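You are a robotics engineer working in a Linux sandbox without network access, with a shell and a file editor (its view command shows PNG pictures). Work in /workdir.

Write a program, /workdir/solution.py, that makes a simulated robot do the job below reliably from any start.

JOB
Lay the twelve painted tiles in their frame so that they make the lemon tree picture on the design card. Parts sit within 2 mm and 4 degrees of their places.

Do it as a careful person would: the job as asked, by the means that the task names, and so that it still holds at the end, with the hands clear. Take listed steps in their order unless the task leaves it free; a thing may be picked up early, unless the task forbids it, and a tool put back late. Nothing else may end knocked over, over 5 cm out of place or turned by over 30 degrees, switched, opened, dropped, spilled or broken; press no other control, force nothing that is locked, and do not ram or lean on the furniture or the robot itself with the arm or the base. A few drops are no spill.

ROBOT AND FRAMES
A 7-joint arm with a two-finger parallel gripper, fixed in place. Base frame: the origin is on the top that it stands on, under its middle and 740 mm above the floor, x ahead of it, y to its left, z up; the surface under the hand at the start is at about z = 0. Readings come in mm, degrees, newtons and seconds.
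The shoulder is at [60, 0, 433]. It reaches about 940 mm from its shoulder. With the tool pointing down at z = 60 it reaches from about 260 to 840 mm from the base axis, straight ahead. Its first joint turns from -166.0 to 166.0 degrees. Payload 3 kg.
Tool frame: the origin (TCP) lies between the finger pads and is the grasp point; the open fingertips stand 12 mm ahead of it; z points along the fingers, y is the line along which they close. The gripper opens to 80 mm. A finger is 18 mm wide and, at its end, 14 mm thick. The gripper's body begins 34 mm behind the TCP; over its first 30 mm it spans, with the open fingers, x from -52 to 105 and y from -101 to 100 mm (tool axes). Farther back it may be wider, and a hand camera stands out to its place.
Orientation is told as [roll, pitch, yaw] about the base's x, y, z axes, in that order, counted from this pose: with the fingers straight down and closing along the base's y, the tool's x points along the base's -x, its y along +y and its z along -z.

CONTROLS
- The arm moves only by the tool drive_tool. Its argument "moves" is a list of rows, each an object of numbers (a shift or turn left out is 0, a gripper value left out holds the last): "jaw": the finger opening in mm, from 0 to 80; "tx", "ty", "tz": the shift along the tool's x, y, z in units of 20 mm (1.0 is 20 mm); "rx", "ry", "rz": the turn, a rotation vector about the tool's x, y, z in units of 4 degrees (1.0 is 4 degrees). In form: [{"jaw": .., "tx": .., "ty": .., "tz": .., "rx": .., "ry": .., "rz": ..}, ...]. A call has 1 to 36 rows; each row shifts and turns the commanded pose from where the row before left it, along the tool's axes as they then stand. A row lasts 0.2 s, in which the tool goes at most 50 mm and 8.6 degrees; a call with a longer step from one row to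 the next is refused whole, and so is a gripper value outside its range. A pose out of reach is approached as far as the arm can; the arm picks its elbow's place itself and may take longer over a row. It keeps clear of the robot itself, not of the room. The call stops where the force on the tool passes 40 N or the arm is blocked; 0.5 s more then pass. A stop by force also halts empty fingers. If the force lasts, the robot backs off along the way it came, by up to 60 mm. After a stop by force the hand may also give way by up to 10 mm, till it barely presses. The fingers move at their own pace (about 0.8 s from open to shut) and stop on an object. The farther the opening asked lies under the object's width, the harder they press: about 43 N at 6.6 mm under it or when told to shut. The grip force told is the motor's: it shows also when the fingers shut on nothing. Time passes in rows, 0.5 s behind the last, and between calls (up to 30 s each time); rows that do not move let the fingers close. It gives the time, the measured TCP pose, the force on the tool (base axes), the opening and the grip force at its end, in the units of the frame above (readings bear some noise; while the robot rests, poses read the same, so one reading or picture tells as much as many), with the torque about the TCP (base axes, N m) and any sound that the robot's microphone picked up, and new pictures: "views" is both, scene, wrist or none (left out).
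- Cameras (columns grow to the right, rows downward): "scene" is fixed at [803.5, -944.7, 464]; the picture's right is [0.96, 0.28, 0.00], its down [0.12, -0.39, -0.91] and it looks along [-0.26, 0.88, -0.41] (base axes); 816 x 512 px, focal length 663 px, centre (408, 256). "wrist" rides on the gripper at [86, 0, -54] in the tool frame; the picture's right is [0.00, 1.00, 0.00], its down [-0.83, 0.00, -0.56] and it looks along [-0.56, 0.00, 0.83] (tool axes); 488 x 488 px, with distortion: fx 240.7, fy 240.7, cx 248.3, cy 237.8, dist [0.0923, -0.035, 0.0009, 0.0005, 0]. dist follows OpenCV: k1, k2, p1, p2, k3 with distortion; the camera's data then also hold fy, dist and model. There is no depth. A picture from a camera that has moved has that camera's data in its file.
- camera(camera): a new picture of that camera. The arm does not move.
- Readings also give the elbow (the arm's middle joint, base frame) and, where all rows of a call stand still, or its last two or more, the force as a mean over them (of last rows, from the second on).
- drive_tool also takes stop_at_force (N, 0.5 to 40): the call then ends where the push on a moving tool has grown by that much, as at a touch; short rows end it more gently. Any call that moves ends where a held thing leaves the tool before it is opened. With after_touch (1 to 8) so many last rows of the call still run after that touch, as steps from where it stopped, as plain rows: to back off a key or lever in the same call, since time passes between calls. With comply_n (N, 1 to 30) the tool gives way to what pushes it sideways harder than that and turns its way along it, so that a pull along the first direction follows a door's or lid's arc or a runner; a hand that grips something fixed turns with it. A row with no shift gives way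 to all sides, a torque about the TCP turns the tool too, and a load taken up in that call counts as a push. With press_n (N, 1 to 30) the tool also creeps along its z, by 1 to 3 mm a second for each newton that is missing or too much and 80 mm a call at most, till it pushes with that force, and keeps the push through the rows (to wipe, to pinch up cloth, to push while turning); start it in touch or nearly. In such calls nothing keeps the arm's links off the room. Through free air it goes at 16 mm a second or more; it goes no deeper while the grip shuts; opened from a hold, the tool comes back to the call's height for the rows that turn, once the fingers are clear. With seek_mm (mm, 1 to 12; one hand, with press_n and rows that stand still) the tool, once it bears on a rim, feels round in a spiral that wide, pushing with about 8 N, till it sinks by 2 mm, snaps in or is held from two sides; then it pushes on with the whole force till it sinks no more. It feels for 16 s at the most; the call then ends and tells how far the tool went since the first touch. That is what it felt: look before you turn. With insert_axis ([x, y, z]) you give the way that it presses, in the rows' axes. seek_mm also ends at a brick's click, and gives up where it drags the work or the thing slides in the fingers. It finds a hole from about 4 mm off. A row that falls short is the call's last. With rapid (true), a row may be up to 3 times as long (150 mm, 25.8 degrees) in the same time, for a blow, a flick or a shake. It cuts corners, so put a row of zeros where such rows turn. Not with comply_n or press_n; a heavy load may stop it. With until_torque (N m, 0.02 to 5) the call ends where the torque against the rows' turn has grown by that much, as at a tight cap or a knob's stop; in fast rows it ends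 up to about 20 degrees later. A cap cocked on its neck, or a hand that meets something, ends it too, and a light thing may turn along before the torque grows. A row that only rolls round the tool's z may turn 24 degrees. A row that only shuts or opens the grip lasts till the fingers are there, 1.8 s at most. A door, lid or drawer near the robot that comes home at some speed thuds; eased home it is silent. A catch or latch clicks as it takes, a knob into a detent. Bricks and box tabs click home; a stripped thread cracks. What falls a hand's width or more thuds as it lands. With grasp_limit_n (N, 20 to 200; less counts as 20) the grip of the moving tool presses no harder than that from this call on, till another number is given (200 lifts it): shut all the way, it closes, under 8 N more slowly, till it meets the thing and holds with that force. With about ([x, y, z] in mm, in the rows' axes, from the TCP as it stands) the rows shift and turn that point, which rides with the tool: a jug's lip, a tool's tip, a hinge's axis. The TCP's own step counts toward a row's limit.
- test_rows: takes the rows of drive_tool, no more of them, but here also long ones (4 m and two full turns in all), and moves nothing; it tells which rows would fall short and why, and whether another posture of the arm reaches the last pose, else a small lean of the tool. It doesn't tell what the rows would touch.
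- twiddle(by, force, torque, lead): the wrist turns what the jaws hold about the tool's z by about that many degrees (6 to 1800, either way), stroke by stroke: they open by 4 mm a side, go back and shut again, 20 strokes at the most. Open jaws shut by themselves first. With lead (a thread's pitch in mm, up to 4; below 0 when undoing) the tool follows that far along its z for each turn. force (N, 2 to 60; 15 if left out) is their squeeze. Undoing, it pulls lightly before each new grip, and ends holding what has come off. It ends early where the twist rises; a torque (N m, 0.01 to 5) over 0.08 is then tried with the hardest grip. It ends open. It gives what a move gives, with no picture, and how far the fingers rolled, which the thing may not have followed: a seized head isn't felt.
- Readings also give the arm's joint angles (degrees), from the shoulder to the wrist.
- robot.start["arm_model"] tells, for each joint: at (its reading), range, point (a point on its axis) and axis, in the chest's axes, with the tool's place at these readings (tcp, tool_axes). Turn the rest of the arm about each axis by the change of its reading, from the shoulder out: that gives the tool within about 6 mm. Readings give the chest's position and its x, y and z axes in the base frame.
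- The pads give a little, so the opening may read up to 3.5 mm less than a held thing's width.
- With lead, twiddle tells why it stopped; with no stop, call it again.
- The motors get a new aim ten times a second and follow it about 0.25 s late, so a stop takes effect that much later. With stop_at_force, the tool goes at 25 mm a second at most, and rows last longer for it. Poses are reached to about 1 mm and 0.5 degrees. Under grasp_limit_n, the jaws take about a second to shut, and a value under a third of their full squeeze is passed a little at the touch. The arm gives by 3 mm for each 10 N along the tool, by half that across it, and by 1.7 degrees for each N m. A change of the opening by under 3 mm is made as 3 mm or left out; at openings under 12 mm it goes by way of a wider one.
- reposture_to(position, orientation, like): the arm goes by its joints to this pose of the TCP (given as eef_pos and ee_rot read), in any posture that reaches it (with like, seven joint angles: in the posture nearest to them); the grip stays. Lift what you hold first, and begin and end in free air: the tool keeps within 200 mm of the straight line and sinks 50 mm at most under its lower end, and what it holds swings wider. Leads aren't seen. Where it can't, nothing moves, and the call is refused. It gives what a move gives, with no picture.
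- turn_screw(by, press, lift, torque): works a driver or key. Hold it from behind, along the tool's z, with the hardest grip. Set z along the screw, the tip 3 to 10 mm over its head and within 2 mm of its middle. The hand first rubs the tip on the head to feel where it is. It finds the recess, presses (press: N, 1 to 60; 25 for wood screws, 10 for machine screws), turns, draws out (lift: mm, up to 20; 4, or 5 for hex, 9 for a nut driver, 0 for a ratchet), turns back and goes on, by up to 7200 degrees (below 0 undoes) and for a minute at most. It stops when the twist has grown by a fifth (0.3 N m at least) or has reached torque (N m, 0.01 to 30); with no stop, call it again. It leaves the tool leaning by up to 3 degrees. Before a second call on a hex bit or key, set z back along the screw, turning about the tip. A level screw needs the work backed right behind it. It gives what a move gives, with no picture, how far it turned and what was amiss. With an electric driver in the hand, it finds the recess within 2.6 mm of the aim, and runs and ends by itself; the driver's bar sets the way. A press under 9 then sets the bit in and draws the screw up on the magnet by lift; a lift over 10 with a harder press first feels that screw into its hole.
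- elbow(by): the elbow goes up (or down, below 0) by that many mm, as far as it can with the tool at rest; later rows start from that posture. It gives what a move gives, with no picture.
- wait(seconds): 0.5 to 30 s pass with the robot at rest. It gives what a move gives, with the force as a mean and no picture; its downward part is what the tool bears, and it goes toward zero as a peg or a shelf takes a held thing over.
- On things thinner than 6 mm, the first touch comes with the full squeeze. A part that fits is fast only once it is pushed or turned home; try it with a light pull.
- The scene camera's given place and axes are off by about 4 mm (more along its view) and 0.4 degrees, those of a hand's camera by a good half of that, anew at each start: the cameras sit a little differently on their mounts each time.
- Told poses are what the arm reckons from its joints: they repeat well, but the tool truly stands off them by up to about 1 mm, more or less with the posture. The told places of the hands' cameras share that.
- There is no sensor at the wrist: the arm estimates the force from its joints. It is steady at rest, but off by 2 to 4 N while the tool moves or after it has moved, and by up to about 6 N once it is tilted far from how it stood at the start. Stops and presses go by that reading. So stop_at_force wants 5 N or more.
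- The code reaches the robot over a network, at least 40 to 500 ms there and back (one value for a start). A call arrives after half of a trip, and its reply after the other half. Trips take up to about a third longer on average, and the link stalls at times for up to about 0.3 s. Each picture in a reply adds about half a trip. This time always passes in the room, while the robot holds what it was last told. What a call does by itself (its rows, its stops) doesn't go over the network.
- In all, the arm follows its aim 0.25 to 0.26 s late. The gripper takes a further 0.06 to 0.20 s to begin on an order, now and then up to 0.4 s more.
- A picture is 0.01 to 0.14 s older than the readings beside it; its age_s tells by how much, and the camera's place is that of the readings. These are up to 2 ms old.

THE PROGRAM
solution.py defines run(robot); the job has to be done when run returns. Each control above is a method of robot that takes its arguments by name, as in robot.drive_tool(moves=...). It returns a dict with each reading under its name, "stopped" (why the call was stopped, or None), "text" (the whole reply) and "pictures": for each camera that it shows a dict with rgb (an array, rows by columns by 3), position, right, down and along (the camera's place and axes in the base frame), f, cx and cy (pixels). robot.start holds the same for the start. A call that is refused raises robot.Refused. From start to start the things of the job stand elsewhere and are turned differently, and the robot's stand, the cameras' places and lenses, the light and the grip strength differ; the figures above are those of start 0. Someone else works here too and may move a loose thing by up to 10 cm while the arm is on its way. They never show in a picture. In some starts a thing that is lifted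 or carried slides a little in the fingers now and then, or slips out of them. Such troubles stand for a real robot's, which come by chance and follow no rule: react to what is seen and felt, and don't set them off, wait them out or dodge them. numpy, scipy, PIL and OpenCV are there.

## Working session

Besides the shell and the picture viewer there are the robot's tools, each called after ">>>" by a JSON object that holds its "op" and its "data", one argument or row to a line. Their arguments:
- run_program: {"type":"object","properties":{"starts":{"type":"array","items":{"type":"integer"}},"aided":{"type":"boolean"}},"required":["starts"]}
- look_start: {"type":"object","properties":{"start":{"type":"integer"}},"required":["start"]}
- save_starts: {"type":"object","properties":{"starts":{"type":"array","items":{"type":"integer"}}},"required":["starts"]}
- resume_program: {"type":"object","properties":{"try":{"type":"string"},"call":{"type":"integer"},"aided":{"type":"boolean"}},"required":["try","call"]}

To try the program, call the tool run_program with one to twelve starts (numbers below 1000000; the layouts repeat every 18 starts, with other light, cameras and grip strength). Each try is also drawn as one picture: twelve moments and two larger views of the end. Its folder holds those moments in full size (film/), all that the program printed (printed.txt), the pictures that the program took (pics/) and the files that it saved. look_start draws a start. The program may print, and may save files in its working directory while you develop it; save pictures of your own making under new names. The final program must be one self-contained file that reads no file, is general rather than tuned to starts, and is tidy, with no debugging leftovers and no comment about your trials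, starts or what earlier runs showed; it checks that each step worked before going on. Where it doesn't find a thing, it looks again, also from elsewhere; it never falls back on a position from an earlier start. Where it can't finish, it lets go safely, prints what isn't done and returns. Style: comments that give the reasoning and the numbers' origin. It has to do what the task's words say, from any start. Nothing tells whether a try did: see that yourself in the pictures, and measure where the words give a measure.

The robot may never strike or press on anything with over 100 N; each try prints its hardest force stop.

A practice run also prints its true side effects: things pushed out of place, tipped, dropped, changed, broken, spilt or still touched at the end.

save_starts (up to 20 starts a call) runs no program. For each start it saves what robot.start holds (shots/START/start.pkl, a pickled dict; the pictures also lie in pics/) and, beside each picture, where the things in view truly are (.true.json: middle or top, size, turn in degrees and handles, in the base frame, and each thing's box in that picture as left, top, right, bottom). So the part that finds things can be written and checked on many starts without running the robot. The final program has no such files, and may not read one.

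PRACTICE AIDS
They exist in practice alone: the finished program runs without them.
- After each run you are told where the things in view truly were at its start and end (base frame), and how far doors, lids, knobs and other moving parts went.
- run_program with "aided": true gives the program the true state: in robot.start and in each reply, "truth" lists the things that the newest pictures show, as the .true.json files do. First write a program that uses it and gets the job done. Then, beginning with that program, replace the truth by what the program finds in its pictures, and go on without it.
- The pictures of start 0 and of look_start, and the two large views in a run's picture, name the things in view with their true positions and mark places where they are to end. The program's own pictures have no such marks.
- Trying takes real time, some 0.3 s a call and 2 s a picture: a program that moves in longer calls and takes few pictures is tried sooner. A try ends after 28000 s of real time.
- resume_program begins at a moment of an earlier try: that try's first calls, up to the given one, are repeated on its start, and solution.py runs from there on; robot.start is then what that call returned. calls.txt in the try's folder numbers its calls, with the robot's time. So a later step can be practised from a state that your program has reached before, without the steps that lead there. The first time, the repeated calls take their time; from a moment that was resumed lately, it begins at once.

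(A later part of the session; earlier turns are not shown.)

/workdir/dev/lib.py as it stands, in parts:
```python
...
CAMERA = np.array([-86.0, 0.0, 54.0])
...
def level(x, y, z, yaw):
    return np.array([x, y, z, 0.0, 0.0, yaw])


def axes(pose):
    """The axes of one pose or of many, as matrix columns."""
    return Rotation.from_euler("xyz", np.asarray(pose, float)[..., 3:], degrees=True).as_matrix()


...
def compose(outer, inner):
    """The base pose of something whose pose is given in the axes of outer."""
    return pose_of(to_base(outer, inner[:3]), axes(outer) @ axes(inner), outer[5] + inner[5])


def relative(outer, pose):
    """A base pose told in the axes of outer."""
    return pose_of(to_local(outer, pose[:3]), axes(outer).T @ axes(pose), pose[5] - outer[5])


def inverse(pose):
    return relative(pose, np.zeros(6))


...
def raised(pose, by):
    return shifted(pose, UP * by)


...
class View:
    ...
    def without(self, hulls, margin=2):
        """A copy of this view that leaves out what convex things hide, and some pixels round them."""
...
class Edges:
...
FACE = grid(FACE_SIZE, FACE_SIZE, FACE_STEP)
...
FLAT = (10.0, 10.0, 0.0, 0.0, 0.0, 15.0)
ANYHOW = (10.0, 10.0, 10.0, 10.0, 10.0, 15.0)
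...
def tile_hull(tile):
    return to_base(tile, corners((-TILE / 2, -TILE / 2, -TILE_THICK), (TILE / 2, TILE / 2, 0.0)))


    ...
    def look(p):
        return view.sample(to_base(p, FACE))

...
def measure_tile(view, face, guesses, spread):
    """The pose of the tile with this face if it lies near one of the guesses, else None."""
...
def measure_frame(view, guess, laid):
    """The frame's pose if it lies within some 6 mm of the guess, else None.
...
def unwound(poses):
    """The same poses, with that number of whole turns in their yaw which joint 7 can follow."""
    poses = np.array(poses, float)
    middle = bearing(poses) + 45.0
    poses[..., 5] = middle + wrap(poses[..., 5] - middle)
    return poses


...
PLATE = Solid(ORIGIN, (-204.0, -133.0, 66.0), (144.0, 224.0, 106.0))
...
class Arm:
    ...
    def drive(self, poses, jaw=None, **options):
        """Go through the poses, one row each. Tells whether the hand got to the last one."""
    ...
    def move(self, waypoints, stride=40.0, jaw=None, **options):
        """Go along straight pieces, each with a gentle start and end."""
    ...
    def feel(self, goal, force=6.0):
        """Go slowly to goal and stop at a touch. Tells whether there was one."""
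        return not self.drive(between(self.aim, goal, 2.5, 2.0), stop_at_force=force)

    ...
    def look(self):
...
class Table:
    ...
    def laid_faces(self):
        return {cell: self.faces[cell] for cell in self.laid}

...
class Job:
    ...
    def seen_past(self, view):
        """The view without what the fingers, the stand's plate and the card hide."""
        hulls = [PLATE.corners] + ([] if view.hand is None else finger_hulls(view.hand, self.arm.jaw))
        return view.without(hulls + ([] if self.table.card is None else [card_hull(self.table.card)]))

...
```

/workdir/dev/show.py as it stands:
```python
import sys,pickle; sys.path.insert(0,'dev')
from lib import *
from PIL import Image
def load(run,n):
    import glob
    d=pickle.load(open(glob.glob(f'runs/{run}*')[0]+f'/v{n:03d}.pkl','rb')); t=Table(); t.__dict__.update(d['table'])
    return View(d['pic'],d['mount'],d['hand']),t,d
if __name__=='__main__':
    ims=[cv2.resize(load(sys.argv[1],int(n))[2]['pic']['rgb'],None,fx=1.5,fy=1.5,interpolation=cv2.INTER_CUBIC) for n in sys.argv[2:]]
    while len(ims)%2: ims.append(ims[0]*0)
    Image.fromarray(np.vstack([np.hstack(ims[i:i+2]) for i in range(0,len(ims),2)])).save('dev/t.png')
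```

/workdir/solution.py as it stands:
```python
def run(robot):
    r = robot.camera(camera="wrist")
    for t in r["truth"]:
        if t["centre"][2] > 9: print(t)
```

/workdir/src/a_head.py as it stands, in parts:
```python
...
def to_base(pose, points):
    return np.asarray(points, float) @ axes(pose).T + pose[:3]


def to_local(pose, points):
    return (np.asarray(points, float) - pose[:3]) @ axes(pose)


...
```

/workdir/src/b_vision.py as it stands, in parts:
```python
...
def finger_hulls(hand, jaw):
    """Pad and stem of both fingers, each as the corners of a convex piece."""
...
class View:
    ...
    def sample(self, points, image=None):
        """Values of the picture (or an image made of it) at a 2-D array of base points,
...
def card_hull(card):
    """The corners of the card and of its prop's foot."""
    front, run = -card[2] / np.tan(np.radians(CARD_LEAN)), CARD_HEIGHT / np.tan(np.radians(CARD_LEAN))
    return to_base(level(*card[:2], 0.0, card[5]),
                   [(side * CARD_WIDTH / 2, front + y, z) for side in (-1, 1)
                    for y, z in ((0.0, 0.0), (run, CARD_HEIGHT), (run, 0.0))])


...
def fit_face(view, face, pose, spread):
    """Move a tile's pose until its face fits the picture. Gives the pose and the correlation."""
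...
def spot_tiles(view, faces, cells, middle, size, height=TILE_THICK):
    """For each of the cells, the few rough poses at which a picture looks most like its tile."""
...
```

View /workdir/dev/t.png

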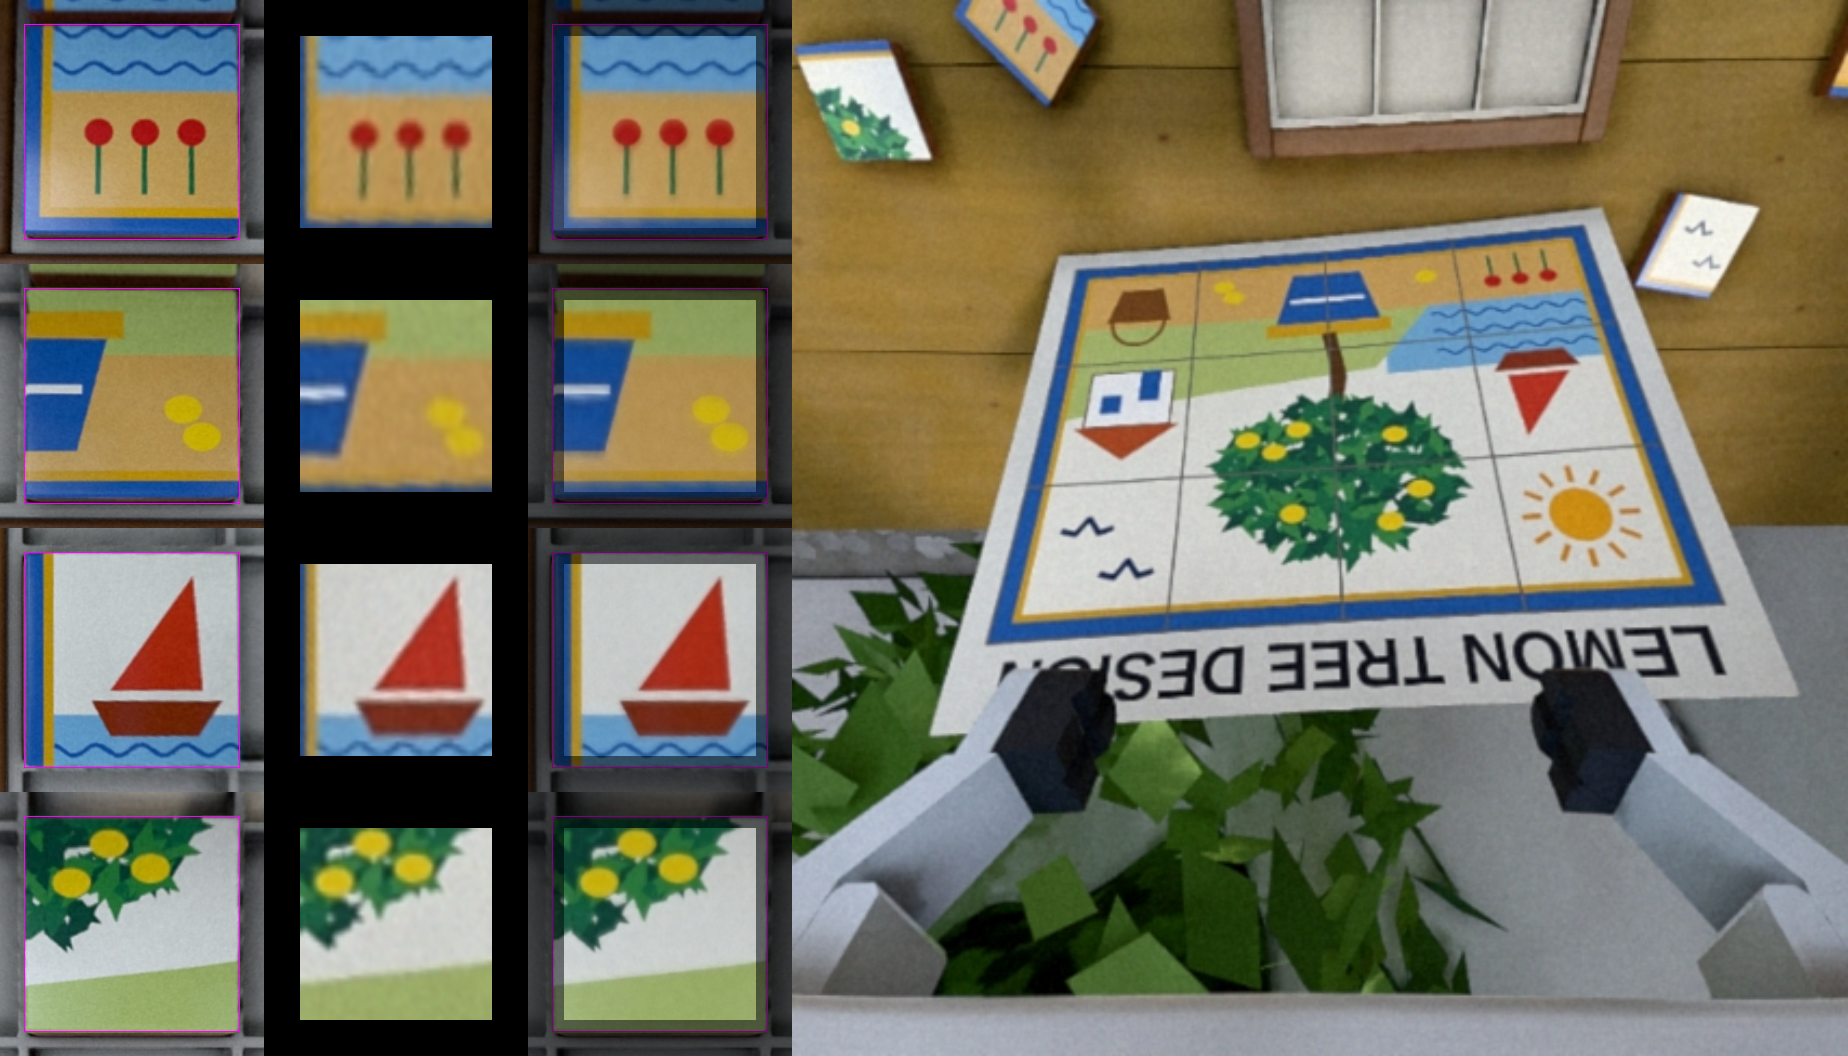

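```bash
cd /workdir && python3 - <<'EOF'
import pickle,sys,base64,zlib
sys.path.insert(0,'dev')
from show import *
v,t,d=load('010',21)
state=dict(table=d['table'],mount=d['mount'],held=d['held'])
blob=base64.b64encode(zlib.compress(pickle.dumps(state))).decode()
open('dev/state21.txt','w').write(blob)
EOF
cat > dev/probe1.py <<'EOF'

import pickle, base64, zlib
np.set_printoptions(precision=2, suppress=True, linewidth=200)
def run(robot):
    st = pickle.loads(zlib.decompress(base64.b64decode(BLOB)))
    r0 = robot.wait(seconds=0.5); robot.start = dict(robot.start, **r0); robot.start["pictures"] = robot.camera(camera="scene")["pictures"]
    job = Job(robot); arm, table = job.arm, job.table
    table.__dict__.update(st["table"]); arm.mount = st["mount"]; cell, held = st["held"]
    last = {}
    take = arm.take
    def tk(r): take(r); last.update(r)
    arm.take = tk
    hover = arm.pose.copy()
    for dx, dy in [(x, 0) for x in (0, 0.5, -0.5, 1, -1, 1.5, -1.5, 2, -2, 3, -3)] + [(0, y) for y in (0.5, -0.5, 1, -1, 1.5, -1.5, 2, -2, 3, -3)]:
        view = arm.look()
        tile = measure_tile(view, table.faces[cell], [compose(view.hand, held)], ANYHOW)
        held = relative(view.hand, tile); raw = held.copy(); held[3:5] = 0
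        fr = measure_frame(job.seen_past(view).without([tile_hull(tile)]), table.frame, table.laid_faces())
        if fr is not None: table.frame = fr
        seat = table.seat(cell)
        goal = unwound(compose(level(*seat[:3], seat[5]), inverse(held)))
        g = compose(goal, level(dx, dy, 0, 0))
        arm.move([raised(g, 10.0)], 15.0); a0 = relative(goal, arm.pose)
        arm.feel(raised(g, -2.0)); a1 = relative(goal, arm.pose); f1 = last["ft_force"]; z1 = arm.pose[2]
        arm.drive([raised(arm.aim, -1.5), raised(arm.aim, -3.0)]); a2 = relative(goal, arm.pose); f2 = np.array(last["ft_force"]) @ axes(goal)
        print(f"cmd {dx:4.1f} {dy:4.1f} held {raw} frame {table.frame[[0,1,5]]} above {a0[[0,1,5]]} touch {a1[:3]} z {z1:.1f} F {f1[2]} press {a2[[0,1,2,5]]} F {f2}")
        arm.move([raised(arm.aim, 15.0)], 8.0); arm.move([hover], 25.0)
EOF
(cat dev/lib.py; echo "BLOB = '$(cat dev/state21.txt)'"; cat dev/probe1.py) > solution.py
```

```text
(no output)
```

>>> {"op": "resume_program", "data": {
  "try": "010_start0",
  "call": 104
}}

```text
start 0: the program ran to its end; ended at 340 s after 128 calls; force stops 0; side effects: tp tile8 is still touched; picture: runs/013_start0/film.png
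truly, at the start (base frame, mm): tile frame middle [534.0, -112.0, 10.0], turned 46.0 degrees; painted tile middle [809.0, -359.0, 6.0], turned 31.0 degrees; painted tile middle [260.0, -29.0, 6.0], turned -82.0 degrees; painted tile middle [839.0, -259.0, 6.0], turned 136.0 degrees; painted tile middle [536.0, 153.0, 6.0], turned -55.0 degrees; painted tile middle [584.0, -339.0, 6.0], turned 32.0 degrees; painted tile middle [671.0, -369.0, 6.0], turned -134.0 degrees; painted tile middle [339.0, -91.0, 6.0], turned 50.0 degrees; painted tile middle [291.0, 140.0, 6.0], turned 22.0 degrees; painted tile middle [739.0, -212.0, 7.0], turned 89.0 degrees; painted tile middle [386.0, 29.0, 7.0], turned -78.0 degrees; painted tile middle [500.0, -427.0, 7.0], turned -124.0 degrees; painted tile middle [412.0, 132.0, 7.0], turned 131.0 degrees; design card middle [763.0, 46.0, 133.0], turned -41.0 degrees
truly, at the end (base frame, mm): tile frame middle [534.0, -112.0, 10.0], turned 46.0 degrees; painted tile middle [809.0, -359.0, 6.0], turned 31.0 degrees; painted tile middle [260.0, -29.0, 6.0], turned -82.0 degrees; painted tile middle [839.0, -259.0, 6.0], turned 136.0 degrees; painted tile middle [536.0, 153.0, 6.0], turned -55.0 degrees; painted tile middle [474.0, -175.0, 18.0], turned 46.0 degrees; painted tile middle [671.0, -369.0, 6.0], turned -134.0 degrees; painted tile middle [554.0, -91.0, 18.0], turned 47.0 degrees; painted tile middle [291.0, 140.0, 6.0], turned 22.0 degrees; painted tile middle [482.0, -182.0, 51.0], turned 47.0 degrees; painted tile middle [386.0, 29.0, 7.0], turned -78.0 degrees; painted tile middle [500.0, -427.0, 7.0], turned -124.0 degrees; painted tile middle [412.0, 132.0, 7.0], turned 131.0 degrees; design card middle [763.0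, 46.0, 133.0], turned -41.0 degrees
19   0.04 -89.8 ] frame [ 534.03 -113.77   46.47] above [ 2.51 -0.23 -0.27] touch [ 0.67 -0.48  4.87] z 34.9 F 0.5 press [ 0.88 -0.27  3.47 -0.07] F [-3.8   0.93  2.5 ]
cmd -3.0  0.0 held [ -1.56   0.71  -5.43   0.09   0.27 -89.78] frame [ 534.39 -113.88   46.35] above [-2.02 -0.52 -0.13] touch [-2.87 -0.64  7.01] z 37.0 F 1.1 press [-2.93 -0.29  6.71 -0.03] F [ 5.01 -0.45 12.7 ]
cmd  0.0  0.5 held [ -1.57   0.73  -5.4    0.02   0.17 -89.8 ] frame [ 534.36 -113.69   46.3 ] above [ 0.72 -0.07 -0.01] touch [0.24 0.44 2.21] z 32.1 F 0.4 press [ 0.17  0.37  1.91 -0.11] F [3.35 1.14 7.8 ]
cmd  0.0 -0.5 held [ -1.41   0.75  -5.31   0.61  -0.03 -89.88] frame [ 534.28 -113.61   46.32] above [-0.4 -0.5  0.3] touch [-0.04 -0.15  5.04] z 35.1 F 1.1 press [-0.05 -0.29  4.84  0.2 ] F [ 2.52 -1.33  6.7 ]
cmd  0.0  1.0 held [ -1.36   0.78  -5.45  -0.    -0.21 -89.91] frame [ 534.23 -113.57   46.38] above [-0.36  1.65 -0.29] touch [-0.39  0.66  5.29] z 35.2 F 0.1 press [-0.17  0.72  4.89 -0.19] F [2.15 1.08 5.5 ]
cmd  0.0 -1.0 held [ -1.07   0.79  -5.3    0.85  -0.28 -90.03] frame [ 534.3  -113.64   46.34] above [ 0.85 -0.18  0.12] touch [ 0.05 -0.8   5.23] z 35.1 F 1.9 press [-0.02 -0.73  5.13  0.02] F [ 3.25 -0.22  7.3 ]
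cmd  0.0  1.5 held [ -1.2    0.76  -5.3    0.38  -0.05 -89.97] frame [ 534.36 -113.59   46.26] above [-0.21  1.21 -0.33] touch [-0.43  1.    5.33] z 35.2 F 2.1 press [-0.43  1.    5.23 -0.23] F [4.   2.04 9.6 ]
cmd  0.0 -1.5 held [ -1.45   0.69  -5.44  -0.33   0.11 -89.93] frame [ 534.33 -113.71   46.32] above [ 0.25 -1.96  0.16] touch [-0.36 -0.88  5.05] z 35.2 F 1.8 press [-0.   -0.54  4.75  0.06] F [2.71 1.07 7.3 ]
cmd  0.0  2.0 held [ -1.27   0.8   -5.43   0.01  -0.42 -90.05] frame [ 534.24 -113.46   46.36] above [0.4  1.35 0.29] touch [0.17 0.72 4.4 ] z 34.5 F 0.6 press [ 0.1   0.79  4.5  -0.11] F [ 2.14 -1.96  7.1 ]
cmd  0.0 -2.0 held [ -0.99   0.69  -5.35   1.     0.13 -89.83] frame [ 534.37 -113.63   46.29] above [ 0.37 -1.75  0.28] touch [ 0.1  -1.03  5.77] z 35.5 F -0.4 press [ 0.17 -0.82  5.57 -0.02] F [-2.21  2.59  3.1 ]
cmd  0.0  3.0 held [ -1.48   0.76  -5.43   0.07  -0.14 -89.94] frame [ 534.13 -113.68   46.31] above [ 0.31  3.35 -0.16] touch [-0.33  3.3   6.85] z 37.0 F 0.1 press [-0.68  3.23  6.65 -0.36] F [ 0.61 -1.22  5.3 ]
cmd  0.0 -3.0 held [ -1.41   0.72  -5.4    0.61   0.07 -89.9 ] frame [ 534.14 -113.66   46.41] above [ 0.72 -3.44  0.19] touch [ 0.08 -3.64  6.99] z 36.7 F 1.2 press [-0.34 -3.77  6.89  0.29] F [ 4.84  1.45 14.5 ]
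```

```bash
cd /workdir && cut -c1-220 runs/013_start0/printed.txt | head -12
```

```text
cmd  0.0  0.0 held [ -1.56   0.63  -5.37  -0.05   0.09 -89.73] frame [ 534.37 -113.88   46.39] above [ 0.16  0.38 -0.12] touch [-0.26  0.24  4.12] z 34.1 F 1.4 press [-0.26  0.24  2.02 -0.12] F [-0.16 -0.85  0.3 ]
cmd  0.5  0.0 held [ -1.56   0.8   -5.44   0.19  -0.16 -89.98] frame [ 534.44 -114.11   46.49] above [0.54 0.8  0.03] touch [ 0.37 -0.33  4.68] z 35.0 F 0.5 press [ 0.44 -0.4   4.38 -0.17] F [ 3.25 -0.08  8.4 ]
cmd -0.5  0.0 held [ -1.36   0.75  -5.34   0.47  -0.21 -89.88] frame [ 534.51 -113.72   46.42] above [-0.53 -0.01 -0.3 ] touch [-0.24  0.26  5.19] z 35.2 F 1.1 press [-0.03  0.19  4.99 -0.2 ] F [1.94 1.3  7.  ]
cmd  1.0  0.0 held [ -1.51   0.74  -5.32  -0.07  -0.24 -89.84] frame [ 534.58 -113.94   46.41] above [ 0.84 -0.52  0.25] touch [0.29 0.2  1.51] z 31.8 F 1.9 press [0.36 0.12 1.31 0.35] F [-0.    3.04  7.7 ]
cmd -1.0  0.0 held [ -1.56   0.66  -5.34  -0.02   0.11 -89.76] frame [ 534.48 -113.85   46.39] above [-1.48  0.52 -0.15] touch [-0.36 -0.35  5.14] z 35.0 F 2.0 press [-0.29 -0.28  5.04 -0.15] F [4.95 0.04 7.8 ]
cmd  1.5  0.0 held [ -1.41   0.83  -5.3    0.15  -0.61 -90.03] frame [ 534.45 -114.03   46.47] above [ 1.36 -0.06 -0.  ] touch [ 1.08 -0.19  1.72] z 31.8 F 1.3 press [ 1.08 -0.19  1.52 -0.  ] F [1.13 0.11 7.6 ]
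cmd -1.5  0.0 held [ -1.51   0.74  -5.34   0.24   0.02 -89.85] frame [ 534.28 -113.85   46.45] above [-1.7   0.05  0.19] touch [-1.33  0.54  6.03] z 36.0 F 0.0 press [-1.41  0.32  6.03  0.19] F [1.78 0.6  4.3 ]
cmd  2.0  0.0 held [ -1.49   0.82  -5.39  -0.01  -0.19 -89.88] frame [ 534.41 -113.87   46.42] above [ 1.78  0.24 -0.3 ] touch [ 1.06 -0.17  2.12] z 32.0 F 1.5 press [ 1.13 -0.24  2.02 -0.1 ] F [-0.01 -0.57  7.5 ]
cmd -2.0  0.0 held [ -1.5    0.78  -5.42   0.13  -0.11 -89.88] frame [ 534.4  -113.72   46.43] above [-2.14  0.53  0.19] touch [-1.58  0.38  6.36] z 36.5 F 0.3 press [-1.51  0.3   6.26  0.19] F [4.77 1.24 7.2 ]
cmd  3.0  0.0 held [ -1.47   0.81  -5.43  -0.19   0.04 -89.8 ] frame [ 534.03 -113.77   46.47] above [ 2.51 -0.23 -0.27] touch [ 0.67 -0.48  4.87] z 34.9 F 0.5 press [ 0.88 -0.27  3.47 -0.07] F [-3.8   0.93  2.5 ]
cmd -3.0  0.0 held [ -1.56   0.71  -5.43   0.09   0.27 -89.78] frame [ 534.39 -113.88   46.35] above [-2.02 -0.52 -0.13] touch [-2.87 -0.64  7.01] z 37.0 F 1.1 press [-2.93 -0.29  6.71 -0.03] F [ 5.01 -0.45 12.7 ]
cmd  0.0  0.5 held [ -1.57   0.73  -5.4    0.02   0.17 -89.8 ] frame [ 534.36 -113.69   46.3 ] above [ 0.72 -0.07 -0.01] touch [0.24 0.44 2.21] z 32.1 F 0.4 press [ 0.17  0.37  1.91 -0.11] F [3.35 1.14 7.8 ]
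```

```bash
cd /workdir && cat > dev/t_hc.py <<'EOF'
import sys,re; sys.path.insert(0,'dev')
from show import *
np.set_printoptions(precision=2,suppress=True,linewidth=160)
for line in open('runs/010_start0/printed.txt'):
    m=re.search(r'look (\d+) at \[(.*?)\]',line)
    if not m: continue
    n=int(m[1]); pose=np.array(m[2].split(),float); pic=load('010',n)[2]['pic']
    cam=np.stack([pic['right'],pic['down'],pic['along']],1)
    loc=to_local(pose,pic['position']); R=axes(pose).T@cam
    if n==1: R0=R
    if n<45: print(n,pose,loc, 'base',axes(pose)@(loc-CAMERA),Rotation.from_matrix(R@R0.T).as_rotvec(degrees=True))
EOF
python3 dev/t_hc.py
```

```text
1 [724.8   0.2 353.2   0.2   0.   44.8] [-86.27  -0.25  54.8 ] base [-0.01 -0.37  0.8 ] [ 0.  0. -0.]
2 [ 531.  -166.5  298.2   -0.3   -0.3   90.3] [-86.51   0.07  54.75] base [-0.07 -0.52  0.75] [ 0.19  0.1  -0.01]
3 [ 685.9 -373.4  298.5   -0.3    0.2   29.9] [-85.88  -0.85  54.8 ] base [ 0.53 -0.67  0.8 ] [0.04 0.12 0.18]
4 [364.3 106.8 298.4  -0.1   0.  150. ] [-86.07   0.79  54.5 ] base [-0.33 -0.72  0.5 ] [ 0.02 -0.15  0.09]
5 [ 534.2 -475.   299.1   -0.1   -0.1  135.1] [-86.03   0.62  54.85] base [-0.42 -0.46  0.85] [ 0.11 -0.03  0.06]
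6 [615.4 -39.2 376.7  -9.8  -1.6  75. ] [-86.3   -0.47  54.34] base [ 0.31 -0.41  0.41] [ 0.08 -0.06  0.09]
7 [ 541.7 -111.8  160.     0.1   -0.3   29.8] [-86.21  -0.62  54.65] base [ 0.13 -0.64  0.65] [0.06 0.16 0.17]
8 [ 529.9 -109.4  159.8    0.     0.   120.2] [-86.41   0.43  54.8 ] base [-0.16 -0.57  0.8 ] [ 0.1   0.02 -0.03]
9 [ 539.8 -121.2  159.9   -0.3    0.   -60.2] [-84.53  -0.39  55.  ] base [ 0.39 -1.47  1.  ] [-0.    0.12  0.17]
10 [ 586.1 -341.1   64.     0.2   -0.1  -58.1] [-84.88  -0.27  54.65] base [ 0.36 -1.09  0.65] [-0.02  0.08  0.1 ]
11 [ 510.5 -211.2   64.1    0.    -0.2  -43.7] [-84.56  -0.76  54.8 ] base [ 0.51 -1.55  0.8 ] [-0.05  0.18  0.1 ]
12 [ 460.4 -184.2  298.5    0.1    0.2  -30. ] [-84.9   -0.78  54.61] base [ 0.56 -1.22  0.6 ] [0.06 0.11 0.1 ]
13 [ 399.7 -240.3   64.1    0.    -0.2   46.1] [-86.32  -0.53  54.6 ] base [ 0.16 -0.6   0.6 ] [0.12 0.03 0.03]
14 [ 509.  -140.2   64.6   -0.1   -0.2   46.5] [-86.12  -0.66  54.4 ] base [ 0.4  -0.55  0.4 ] [0.12 0.11 0.05]
15 [ 509.3 -140.9   64.6   -0.1   -0.1   46.4] [-86.49  -0.53  54.45] base [ 0.04 -0.72  0.45] [0.04 0.02 0.09]
16 [338.7 -93.3  64.1   0.    0.  140.1] [-86.18   0.81  54.6 ] base [-0.38 -0.74  0.6 ] [ 0.04 -0.09  0.03]
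17 [517.9 -59.   64.9  -0.2  -0.2 136.4] [-86.44   0.58  54.6 ] base [-0.08 -0.73  0.6 ] [ 0.1  -0.03  0.05]
18 [518.1 -59.3  64.6   0.2  -0.2 136.5] [-86.38   0.48  54.6 ] base [-0.05 -0.61  0.6 ] [-0.06 -0.17  0.04]
19 [518.3 -58.8  64.1   0.    0.3 136.4] [-86.43   0.41  54.95] base [ 0.03 -0.59  0.95] [ 0.11 -0.07  0.03]
20 [ 741.4 -215.9   65.    -0.1   -0.1  179.5] [-85.22   1.06  54.35] base [-0.79 -1.05  0.35] [-0.03 -0.06 -0.02]
21 [ 480.7 -182.1   63.4    0.3   -0.2  136.5] [-86.17   0.5   54.9 ] base [-0.21 -0.48  0.9 ] [ 0.04 -0.02  0.09]
22 [ 480.7 -182.5   64.4   -0.1    0.1  136.4] [-86.64   1.17  54.55] base [-0.35 -1.29  0.55] [ 0.05 -0.18  0.14]
23 [ 547.5 -234.4  111.     0.    -0.1  -30. ] [-85.23  -0.42  54.55] base [ 0.46 -0.75  0.55] [-0.02  0.02  0.13]
24 [ 547.7 -234.9  110.6    0.1    0.1  -30.2] [-85.32  -0.79  54.75] base [ 0.19 -1.03  0.75] [0.05 0.06 0.15]
25 [ 546.8 -234.2  110.8   -0.1    0.3  -30.2] [-85.15  -1.01  54.85] base [ 0.23 -1.3   0.85] [-0.07  0.04  0.07]
26 [ 520.7 -219.4   79.4   -0.8    3.4  -43.2] [-85.05  -0.89  54.95] base [ 0.13 -1.32  0.9 ] [-0.04  0.1   0.27]
27 [ 476.1 -176.5  298.5    0.1    0.   -45. ] [-84.99  -0.61  54.6 ] base [ 0.28 -1.14  0.6 ] [-0.06  0.14  0.08]
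28 [ 530.  -256.2   98.1    0.     0.1  -45. ] [-84.81  -0.57  54.45] base [ 0.44 -1.24  0.45] [-0.02  0.01  0.09]
29 [ 500.5 -428.8   64.2    0.1    0.2  -34.7] [-85.12  -0.57  55.1 ] base [ 0.4  -0.97  1.1 ] [-0.11  0.06 -0.04]
30 [ 551.7 -110.8   63.8    0.1    0.   133.8] [-86.58   0.83  54.8 ] base [-0.19 -0.99  0.8 ] [ 0.02 -0.04  0.11]
31 [ 551.1 -112.8   64.4    0.     0.   134.3] [-85.71  -0.06  54.4 ] base [-0.16  0.25  0.4 ] [ 0.12 -0.07  0.11]
32 [ 551.2 -112.    64.     0.2   -0.3  134.3] [-86.42   0.4   54.45] base [ 0.   -0.58  0.45] [-0.   -0.14  0.11]
33 [ 551.1 -111.5   64.     0.    -0.4  134.2] [-86.61   0.62  55.11] base [-0.02 -0.88  1.1 ] [0.08 0.   0.06]
34 [ 551.3 -110.6   63.7    0.1   -0.3  134.2] [-86.92   0.65  54.95] base [ 0.18 -1.11  0.95] [ 0.12 -0.17  0.09]
35 [ 620.7 -157.8  111.8   -0.2   -0.2  -15. ] [-85.59  -1.12  54.6 ] base [ 0.1  -1.19  0.6 ] [-0.05  0.12  0.08]
36 [ 620.7 -157.8  110.8    0.     0.3  -15.3] [-85.54  -1.03  54.45] base [ 0.18 -1.12  0.45] [0.04 0.   0.09]
37 [ 620.6 -157.7  111.     0.1    0.2  -14.7] [-85.56  -0.8   54.9 ] base [ 0.23 -0.88  0.9 ] [-0.02  0.05  0.02]
38 [ 589.8 -151.4   79.8    0.7    3.1  -45.6] [-84.88  -1.11  54.71] base [ 0.01 -1.61  0.63] [-0.03  0.08  0.14]
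39 [ 549.1 -111.9  297.5    0.1   -0.2  -45.2] [-84.87  -0.7   54.7 ] base [ 0.3  -1.29  0.7 ] [-0.08  0.14  0.03]
40 [ 613.7 -174.1   98.6   -0.1    0.2  -44.9] [-84.9   -1.08  54.5 ] base [ 0.02 -1.54  0.5 ] [-0.01  0.04  0.1 ]
41 [386.   26.9  64.4  -0.1  -0.3  11. ] [-86.14  -0.31  55.05] base [-0.09 -0.33  1.05] [0.1  0.17 0.09]
42 [ 510.2 -151.4   63.1   -0.3   -0.4  134. ] [-86.41   0.82  54.71] base [-0.3  -0.87  0.7 ] [ 0.09 -0.1   0.05]
43 [ 509.9 -151.7   63.7    0.    -0.1  133.9] [-86.55   0.25  54.65] base [ 0.2  -0.56  0.65] [ 0.07 -0.15  0.1 ]
44 [ 510.2 -152.1   64.1    0.1   -0.4  134.4] [-86.75   0.74  54.71] base [-0.   -1.05  0.7 ] [ 0.03 -0.08 -0.01]
```

```bash
cd /workdir && grep -B2 -E "Looking again" runs/010_start0/printed.txt | grep -E "look |Looking" | cut -c1-120; python3 dev/show.py 010 126 120 
```

```text
    [67s] look 11 at [ 510.5 -211.2   64.1    0.    -0.2  -43.7] q [  0  41 -18 129  45  16 -14]
Looking again: the frame is not where it was.
    [226s] look 26 at [ 520.7 -219.4   79.4   -0.8    3.4  -43.2] q [-18  36  -6 128  12  19   9]
Looking again: the grip on tile 9 failed.
    [336s] look 38 at [ 589.8 -151.4   79.8    0.7    3.1  -45.6] q [-10  40  -6 120  15  23  18]
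Looking again: tile 11 is not where it was.
Looking again: tile 10 does not go into its pocket.
    [431s] look 51 at [ 575.1 -299.5   63.7    0.1    0.1   44.1] q [-46  48  14 110 -26  25 -57]
Looking again: tile 10 is not where it was.
    [443s] look 54 at [ 586.2 -144.3   82.5   -2.5   -2.1  -45.8] q [-14  38  -1 124  -9  17  39]
Looking again: the grip on tile 11 failed.
    [494s] look 60 at [ 564.8 -214.6  114.3    0.3    0.   -30.1] q [-29  34   5 125  -7  21  12]
Looking again: the fingers did not come down on tile 10.
Looking again: tile 6 does not go into its pocket.
    [655s] look 79 at [291.6 139.1  65.9  -0.2   0.1 111.7] q [ 50  34 -26 166 -40 -22 -45]
Looking again: tile 8 is not where it was.
    [736s] look 84 at [535.8 175.5  63.2  -0.1  -0.1 -54.8] q [ 43  41 -16 127  40  17  46]
Looking again: tile 4 is not where it was.
    [757s] look 86 at [536.8 175.1  62.8  -0.2   0.1 -55.4] q [ 29  39  -6 129  18  13  62]
Looking again: tile 4 is not where it was.
    [777s] look 88 at [536.8 175.5  64.5  -0.1   0.3 -55.4] q [ 29  39  -6 129  18  13  63]
Looking again: tile 4 is not where it was.
Looking again: tile 4 would not slide.
    [873s] look 94 at [513.5 235.2  63.2  -0.1  -0.2 214.8] q [   4   41   18  126  -41   18 -158]
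Looking again: tile 4 is not where it was.
    [959s] look 101 at [ 532.9 -108.    66.7   -0.1   -0.1  -47.6] q [ -2  37  -7 134  22  11  18]
Looking again: tile 3 is not in its pocket.
Looking again: tile 8 does not go into its pocket.
Looking again: tile 8 does not go into its pocket.
    [1134s] look 120 at [472.1  34.1  65.5   0.4   0.1 -47.8] q [ 20  34  -6 143  49   4  14]
Looking again: tile 8 is not where it was.
    [1207s] look 126 at [ 445.9 -186.9   66.    -0.1    0.   -47.6] q [ -1  36 -15 140  56  10 -21]
Looking again: the frame is not where it was.
```

```bash
cd /workdir && sed -n '/tile 12 lies/,/tile 4 lies/p' runs/010_start0/printed.txt | cut -c1-200
```

```text
  tile 12 lies [-1.  -0.3  1.2  0.3 -1.2 -0.3]
    [655s] look 79 at [291.6 139.1  65.9  -0.2   0.1 111.7] q [ 50  34 -26 166 -40 -22 -45]
Looking again: tile 8 is not where it was.
    [660s] look 80 at [347.9 139.6 297.5  -0.1   0.  180.3] q [   2  -30   28  168   22   41 -170]
  [660s] find_frame [] True [ 517.  -132.1   18.     0.     0.    42.6]
  [660s] note_tiles [] [7] []
  slide tile 2 [264. -44.  27.  -0.  15.  -8.] by [115.   0.   0.]
    [692s] look 81 at [374.2 -30.6  62.9  -0.2  -0.1   7.6] q [ -9  31   7 162  18 -13 -27]
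  [700s] take [1] True (52.8, array([375.1, -29.7,  12.7,   0. ,   0. , 278.2]))
    [705s] look 82 at [422.7 -72.8  62.9   0.1  -0.2 132.5] q [ -16   32   -4  151  -44   -3 -109]
  [705s] find_frame [] True [ 516.7 -133.2   18.4   -0.3    0.1   42.5]
  tile 2 held [ -0.4  -0.2  -5.4   0.    0.  -90.5] stops 15.5 off [ 0.4 -1.   3.5  0.1  0.  -0.1] grip 6.3
    [715s] look 83 at [422.6 -72.7  64.1   0.    0.1 132.8] q [ -16   32   -5  150  -46   -3 -107]
  tile 2 lies [ 0.  -0.4  0.6  2.9  0.7  0.2]
  slide tile 4 [536. 164.  25.   0.   0. -26.] by [ 0. 25.  0.]
    [736s] look 84 at [535.8 175.5  63.2  -0.1  -0.1 -54.8] q [ 43  41 -16 127  40  17  46]
Looking again: tile 4 is not where it was.
    [739s] look 85 at [507.  224.2 298.   -0.1   0.1 -59.8] q [ 68   4 -42 136   5  41  83]
  [739s] find_frame [] True [ 516.9 -132.9   17.7   -0.1   -0.    42.3]
  [739s] note_tiles [] [3] []
    [757s] look 86 at [536.8 175.1  62.8  -0.2   0.1 -55.4] q [ 29  39  -6 129  18  13  62]
Looking again: tile 4 is not where it was.
    [760s] look 87 at [507.4 223.3 298.3   0.4   0.  -60. ] q [ 44   3 -18 137   2  40  85]
  [760s] find_frame [] True [ 516.6 -132.6   17.6   -0.1   -0.1   42.3]
  [760s] note_tiles [] [3] []
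    [777s] look 88 at [536.8 175.5  64.5  -0.1   0.3 -55.4] q [ 29  39  -6 129  18  13  63]
Looking again: tile 4 is not where it was.
    [780s] look 89 at [507.6 224.1 298.2   0.1  -0.1 -60. ] q [ 44   3 -18 136   1  40  86]
  [780s] find_frame [] True [ 516.6 -132.6   17.7   -0.1   -0.    42.3]
  [780s] note_tiles [] [3] []
  slide tile 4 [543. 186.  25.   0.   0. -24.] by [12. 22.  0.]
  slide tile 4 [538. 203.  25.   0.   0. -67.] by [-22.  12.   0.]
  slide tile 4 [515. 206.  25.   0.   0. 114.] by [-24.  -6.   0.]
    STOP stopped in row 1: the force on the tool passed its limit at 40 N (the readings are from after the stop); the commanded pose is now the measured one [514.6 205.7  24.9   0.   -0.1 114.3] [0.5,
Looking again: tile 4 would not slide.
    [839s] look 90 at [542.9 156.5 297.9  -0.1   0.  119.9] q [-22   6  40 135  -6  41 -98]
  [839s] find_frame [] False [ 516.6 -132.6   17.7   -0.1   -0.    42.3]
  [839s] note_tiles [] [] [3]
    [848s] look 91 at [ 579.5 -149.6  298.6   -0.1   -0.3  165.2] q [ -41   10   25  128   -6   43 -177]
  [848s] find_frame [] True [ 517.3 -132.9   18.1    0.2   -0.    42.6]
  [848s] note_tiles [] [3, 9, 10] []
    [852s] look 92 at [ 501.9 -179.8   98.9    0.1   -0.1  150. ] q [ -35   31    9  137  -22   13 -156]
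  [852s] inspect [9] None {1, 4, 5, 6, 8, 9, 11}
    [854s] look 93 at [ 545.7 -138.7   98.4   -0.1    0.2  149.9] q [ -30   33   10  132  -21   16 -151]
  [854s] inspect [10] None {1, 4, 5, 6, 8, 9, 10, 11}
  slide tile 4 [517. 224.  25.   0.   0. 116.] by [-6. 24.  0.]
    [873s] look 94 at [513.5 235.2  63.2  -0.1  -0.2 214.8] q [   4   41   18  126  -41   18 -158]
Looking again: tile 4 is not where it was.
    [878s] look 95 at [561.9 262.2 298.9  -0.3  -0.1 210.1] q [ -11   17   40  122  -14   46 -172]
  [878s] find_frame [] True [ 517.  -133.3   17.3   -0.1    0.1   42.5]
  [878s] note_tiles [] [3] []
    [893s] look 96 at [521.  232.7  63.4  -0.2  -0.1  34.7] q [ 29  39  -2 128   4  13 -11]
  [901s] take [3] True (52.8, array([520.7, 231.9,  12.7,   0. ,   0. , 304.7]))
    [907s] look 97 at [508.7   6.1  62.7   0.2   0.  132.3] q [-17  36  10 138 -43   9 -99]
  [907s] find_frame [] True [ 516.6 -133.2   18.2   -0.2    0.1   42.5]
  tile 4 held [  0.1  -0.2  -6.    0.    0.  -90. ] stops 15.9 off [ 0.6 -0.5  3.9 -0.3  0.   0.2] grip 6.3
    [917s] look 98 at [508.2   4.8  63.6   0.4   0.3 132.6] q [ -16   36    9  138  -42    9 -100]
  tile 4 lies [-0.  -0.6  0.5 -0.4  0.6 -0.1]
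```

```bash
cd /workdir && python3 dev/show.py 010 79 84 101 126; cat > dev/t_dbg2.py <<'EOF'
import sys; sys.path.insert(0,'dev')
from show import *
np.set_printoptions(precision=2,suppress=True,linewidth=160)
for n,c in ((79,7),(84,3),(86,3),(94,3),(120,7),(51,9),(101,2)):
    v,t,d=load('010',n); v=v.without(finger_hulls(v.hand,d['jaw'])+[PLATE.corners,card_hull(t.card)])
    e=t.loose.get(c)
    if e is None: e=compose(v.hand,level(0,0,12.7-64,0)); 
    sp=spot_tiles(v,t.faces,[c],e,200,12.7 if n!=101 else 24.7)[c]
    print(n,c,e,[ (fit_face(v,t.faces[c],s,FLAT)) for s in sp[:1]], v.sample(to_base(sp[0],FACE))[1].mean() if sp else None)
    if n==101: print(fit_face(v,t.faces[c],t.seat(c),ANYHOW),fit_face(v,t.faces[c],t.seat(c),FLAT),t.seat(c))
EOF
python3 dev/t_dbg2.py
```

```text
79 7 [291.58 138.12  14.78  -0.1    0.05 111.75] [] None
84 3 [535.94 174.44  11.99  -0.16  -0.03 -54.71] [] None
86 3 [536.85 173.98  11.76  -0.27   0.12 -55.32] [] None
94 3 [513.17 234.26  12.12  -0.22  -0.26 214.72] [(array([513.83, 233.64,  12.7 ,   0.  ,   0.  , 124.72]), 0.5235862731933594)] 1.0
120 7 [472.06  32.91  13.6    0.36   0.18 -47.79] [] None
51 9 [ 575.1  -300.03   12.4     0.1     0.2    44.22] [(array([ 505.09, -350.37,   12.7 ,    0.  ,    0.  ,   44.36]), 0.9043942093849182)] 0.89892578125
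101 2 [ 532.91 -108.95   15.48   -0.12   -0.02  -47.62] [(array([ 492.79, -151.27,   24.7 ,    0.  ,    0.  ,  224.08]), 0.2534489333629608)] 0.907470703125
(array([499.16, -72.01,  24.7 ,  -0.  ,  -0.  ,  42.35]), 0.0) (array([499.16, -72.01,  24.7 ,  -0.  ,  -0.  ,  42.35]), 0.0) [499.16 -72.01  24.7   -0.    -0.    42.35]
```

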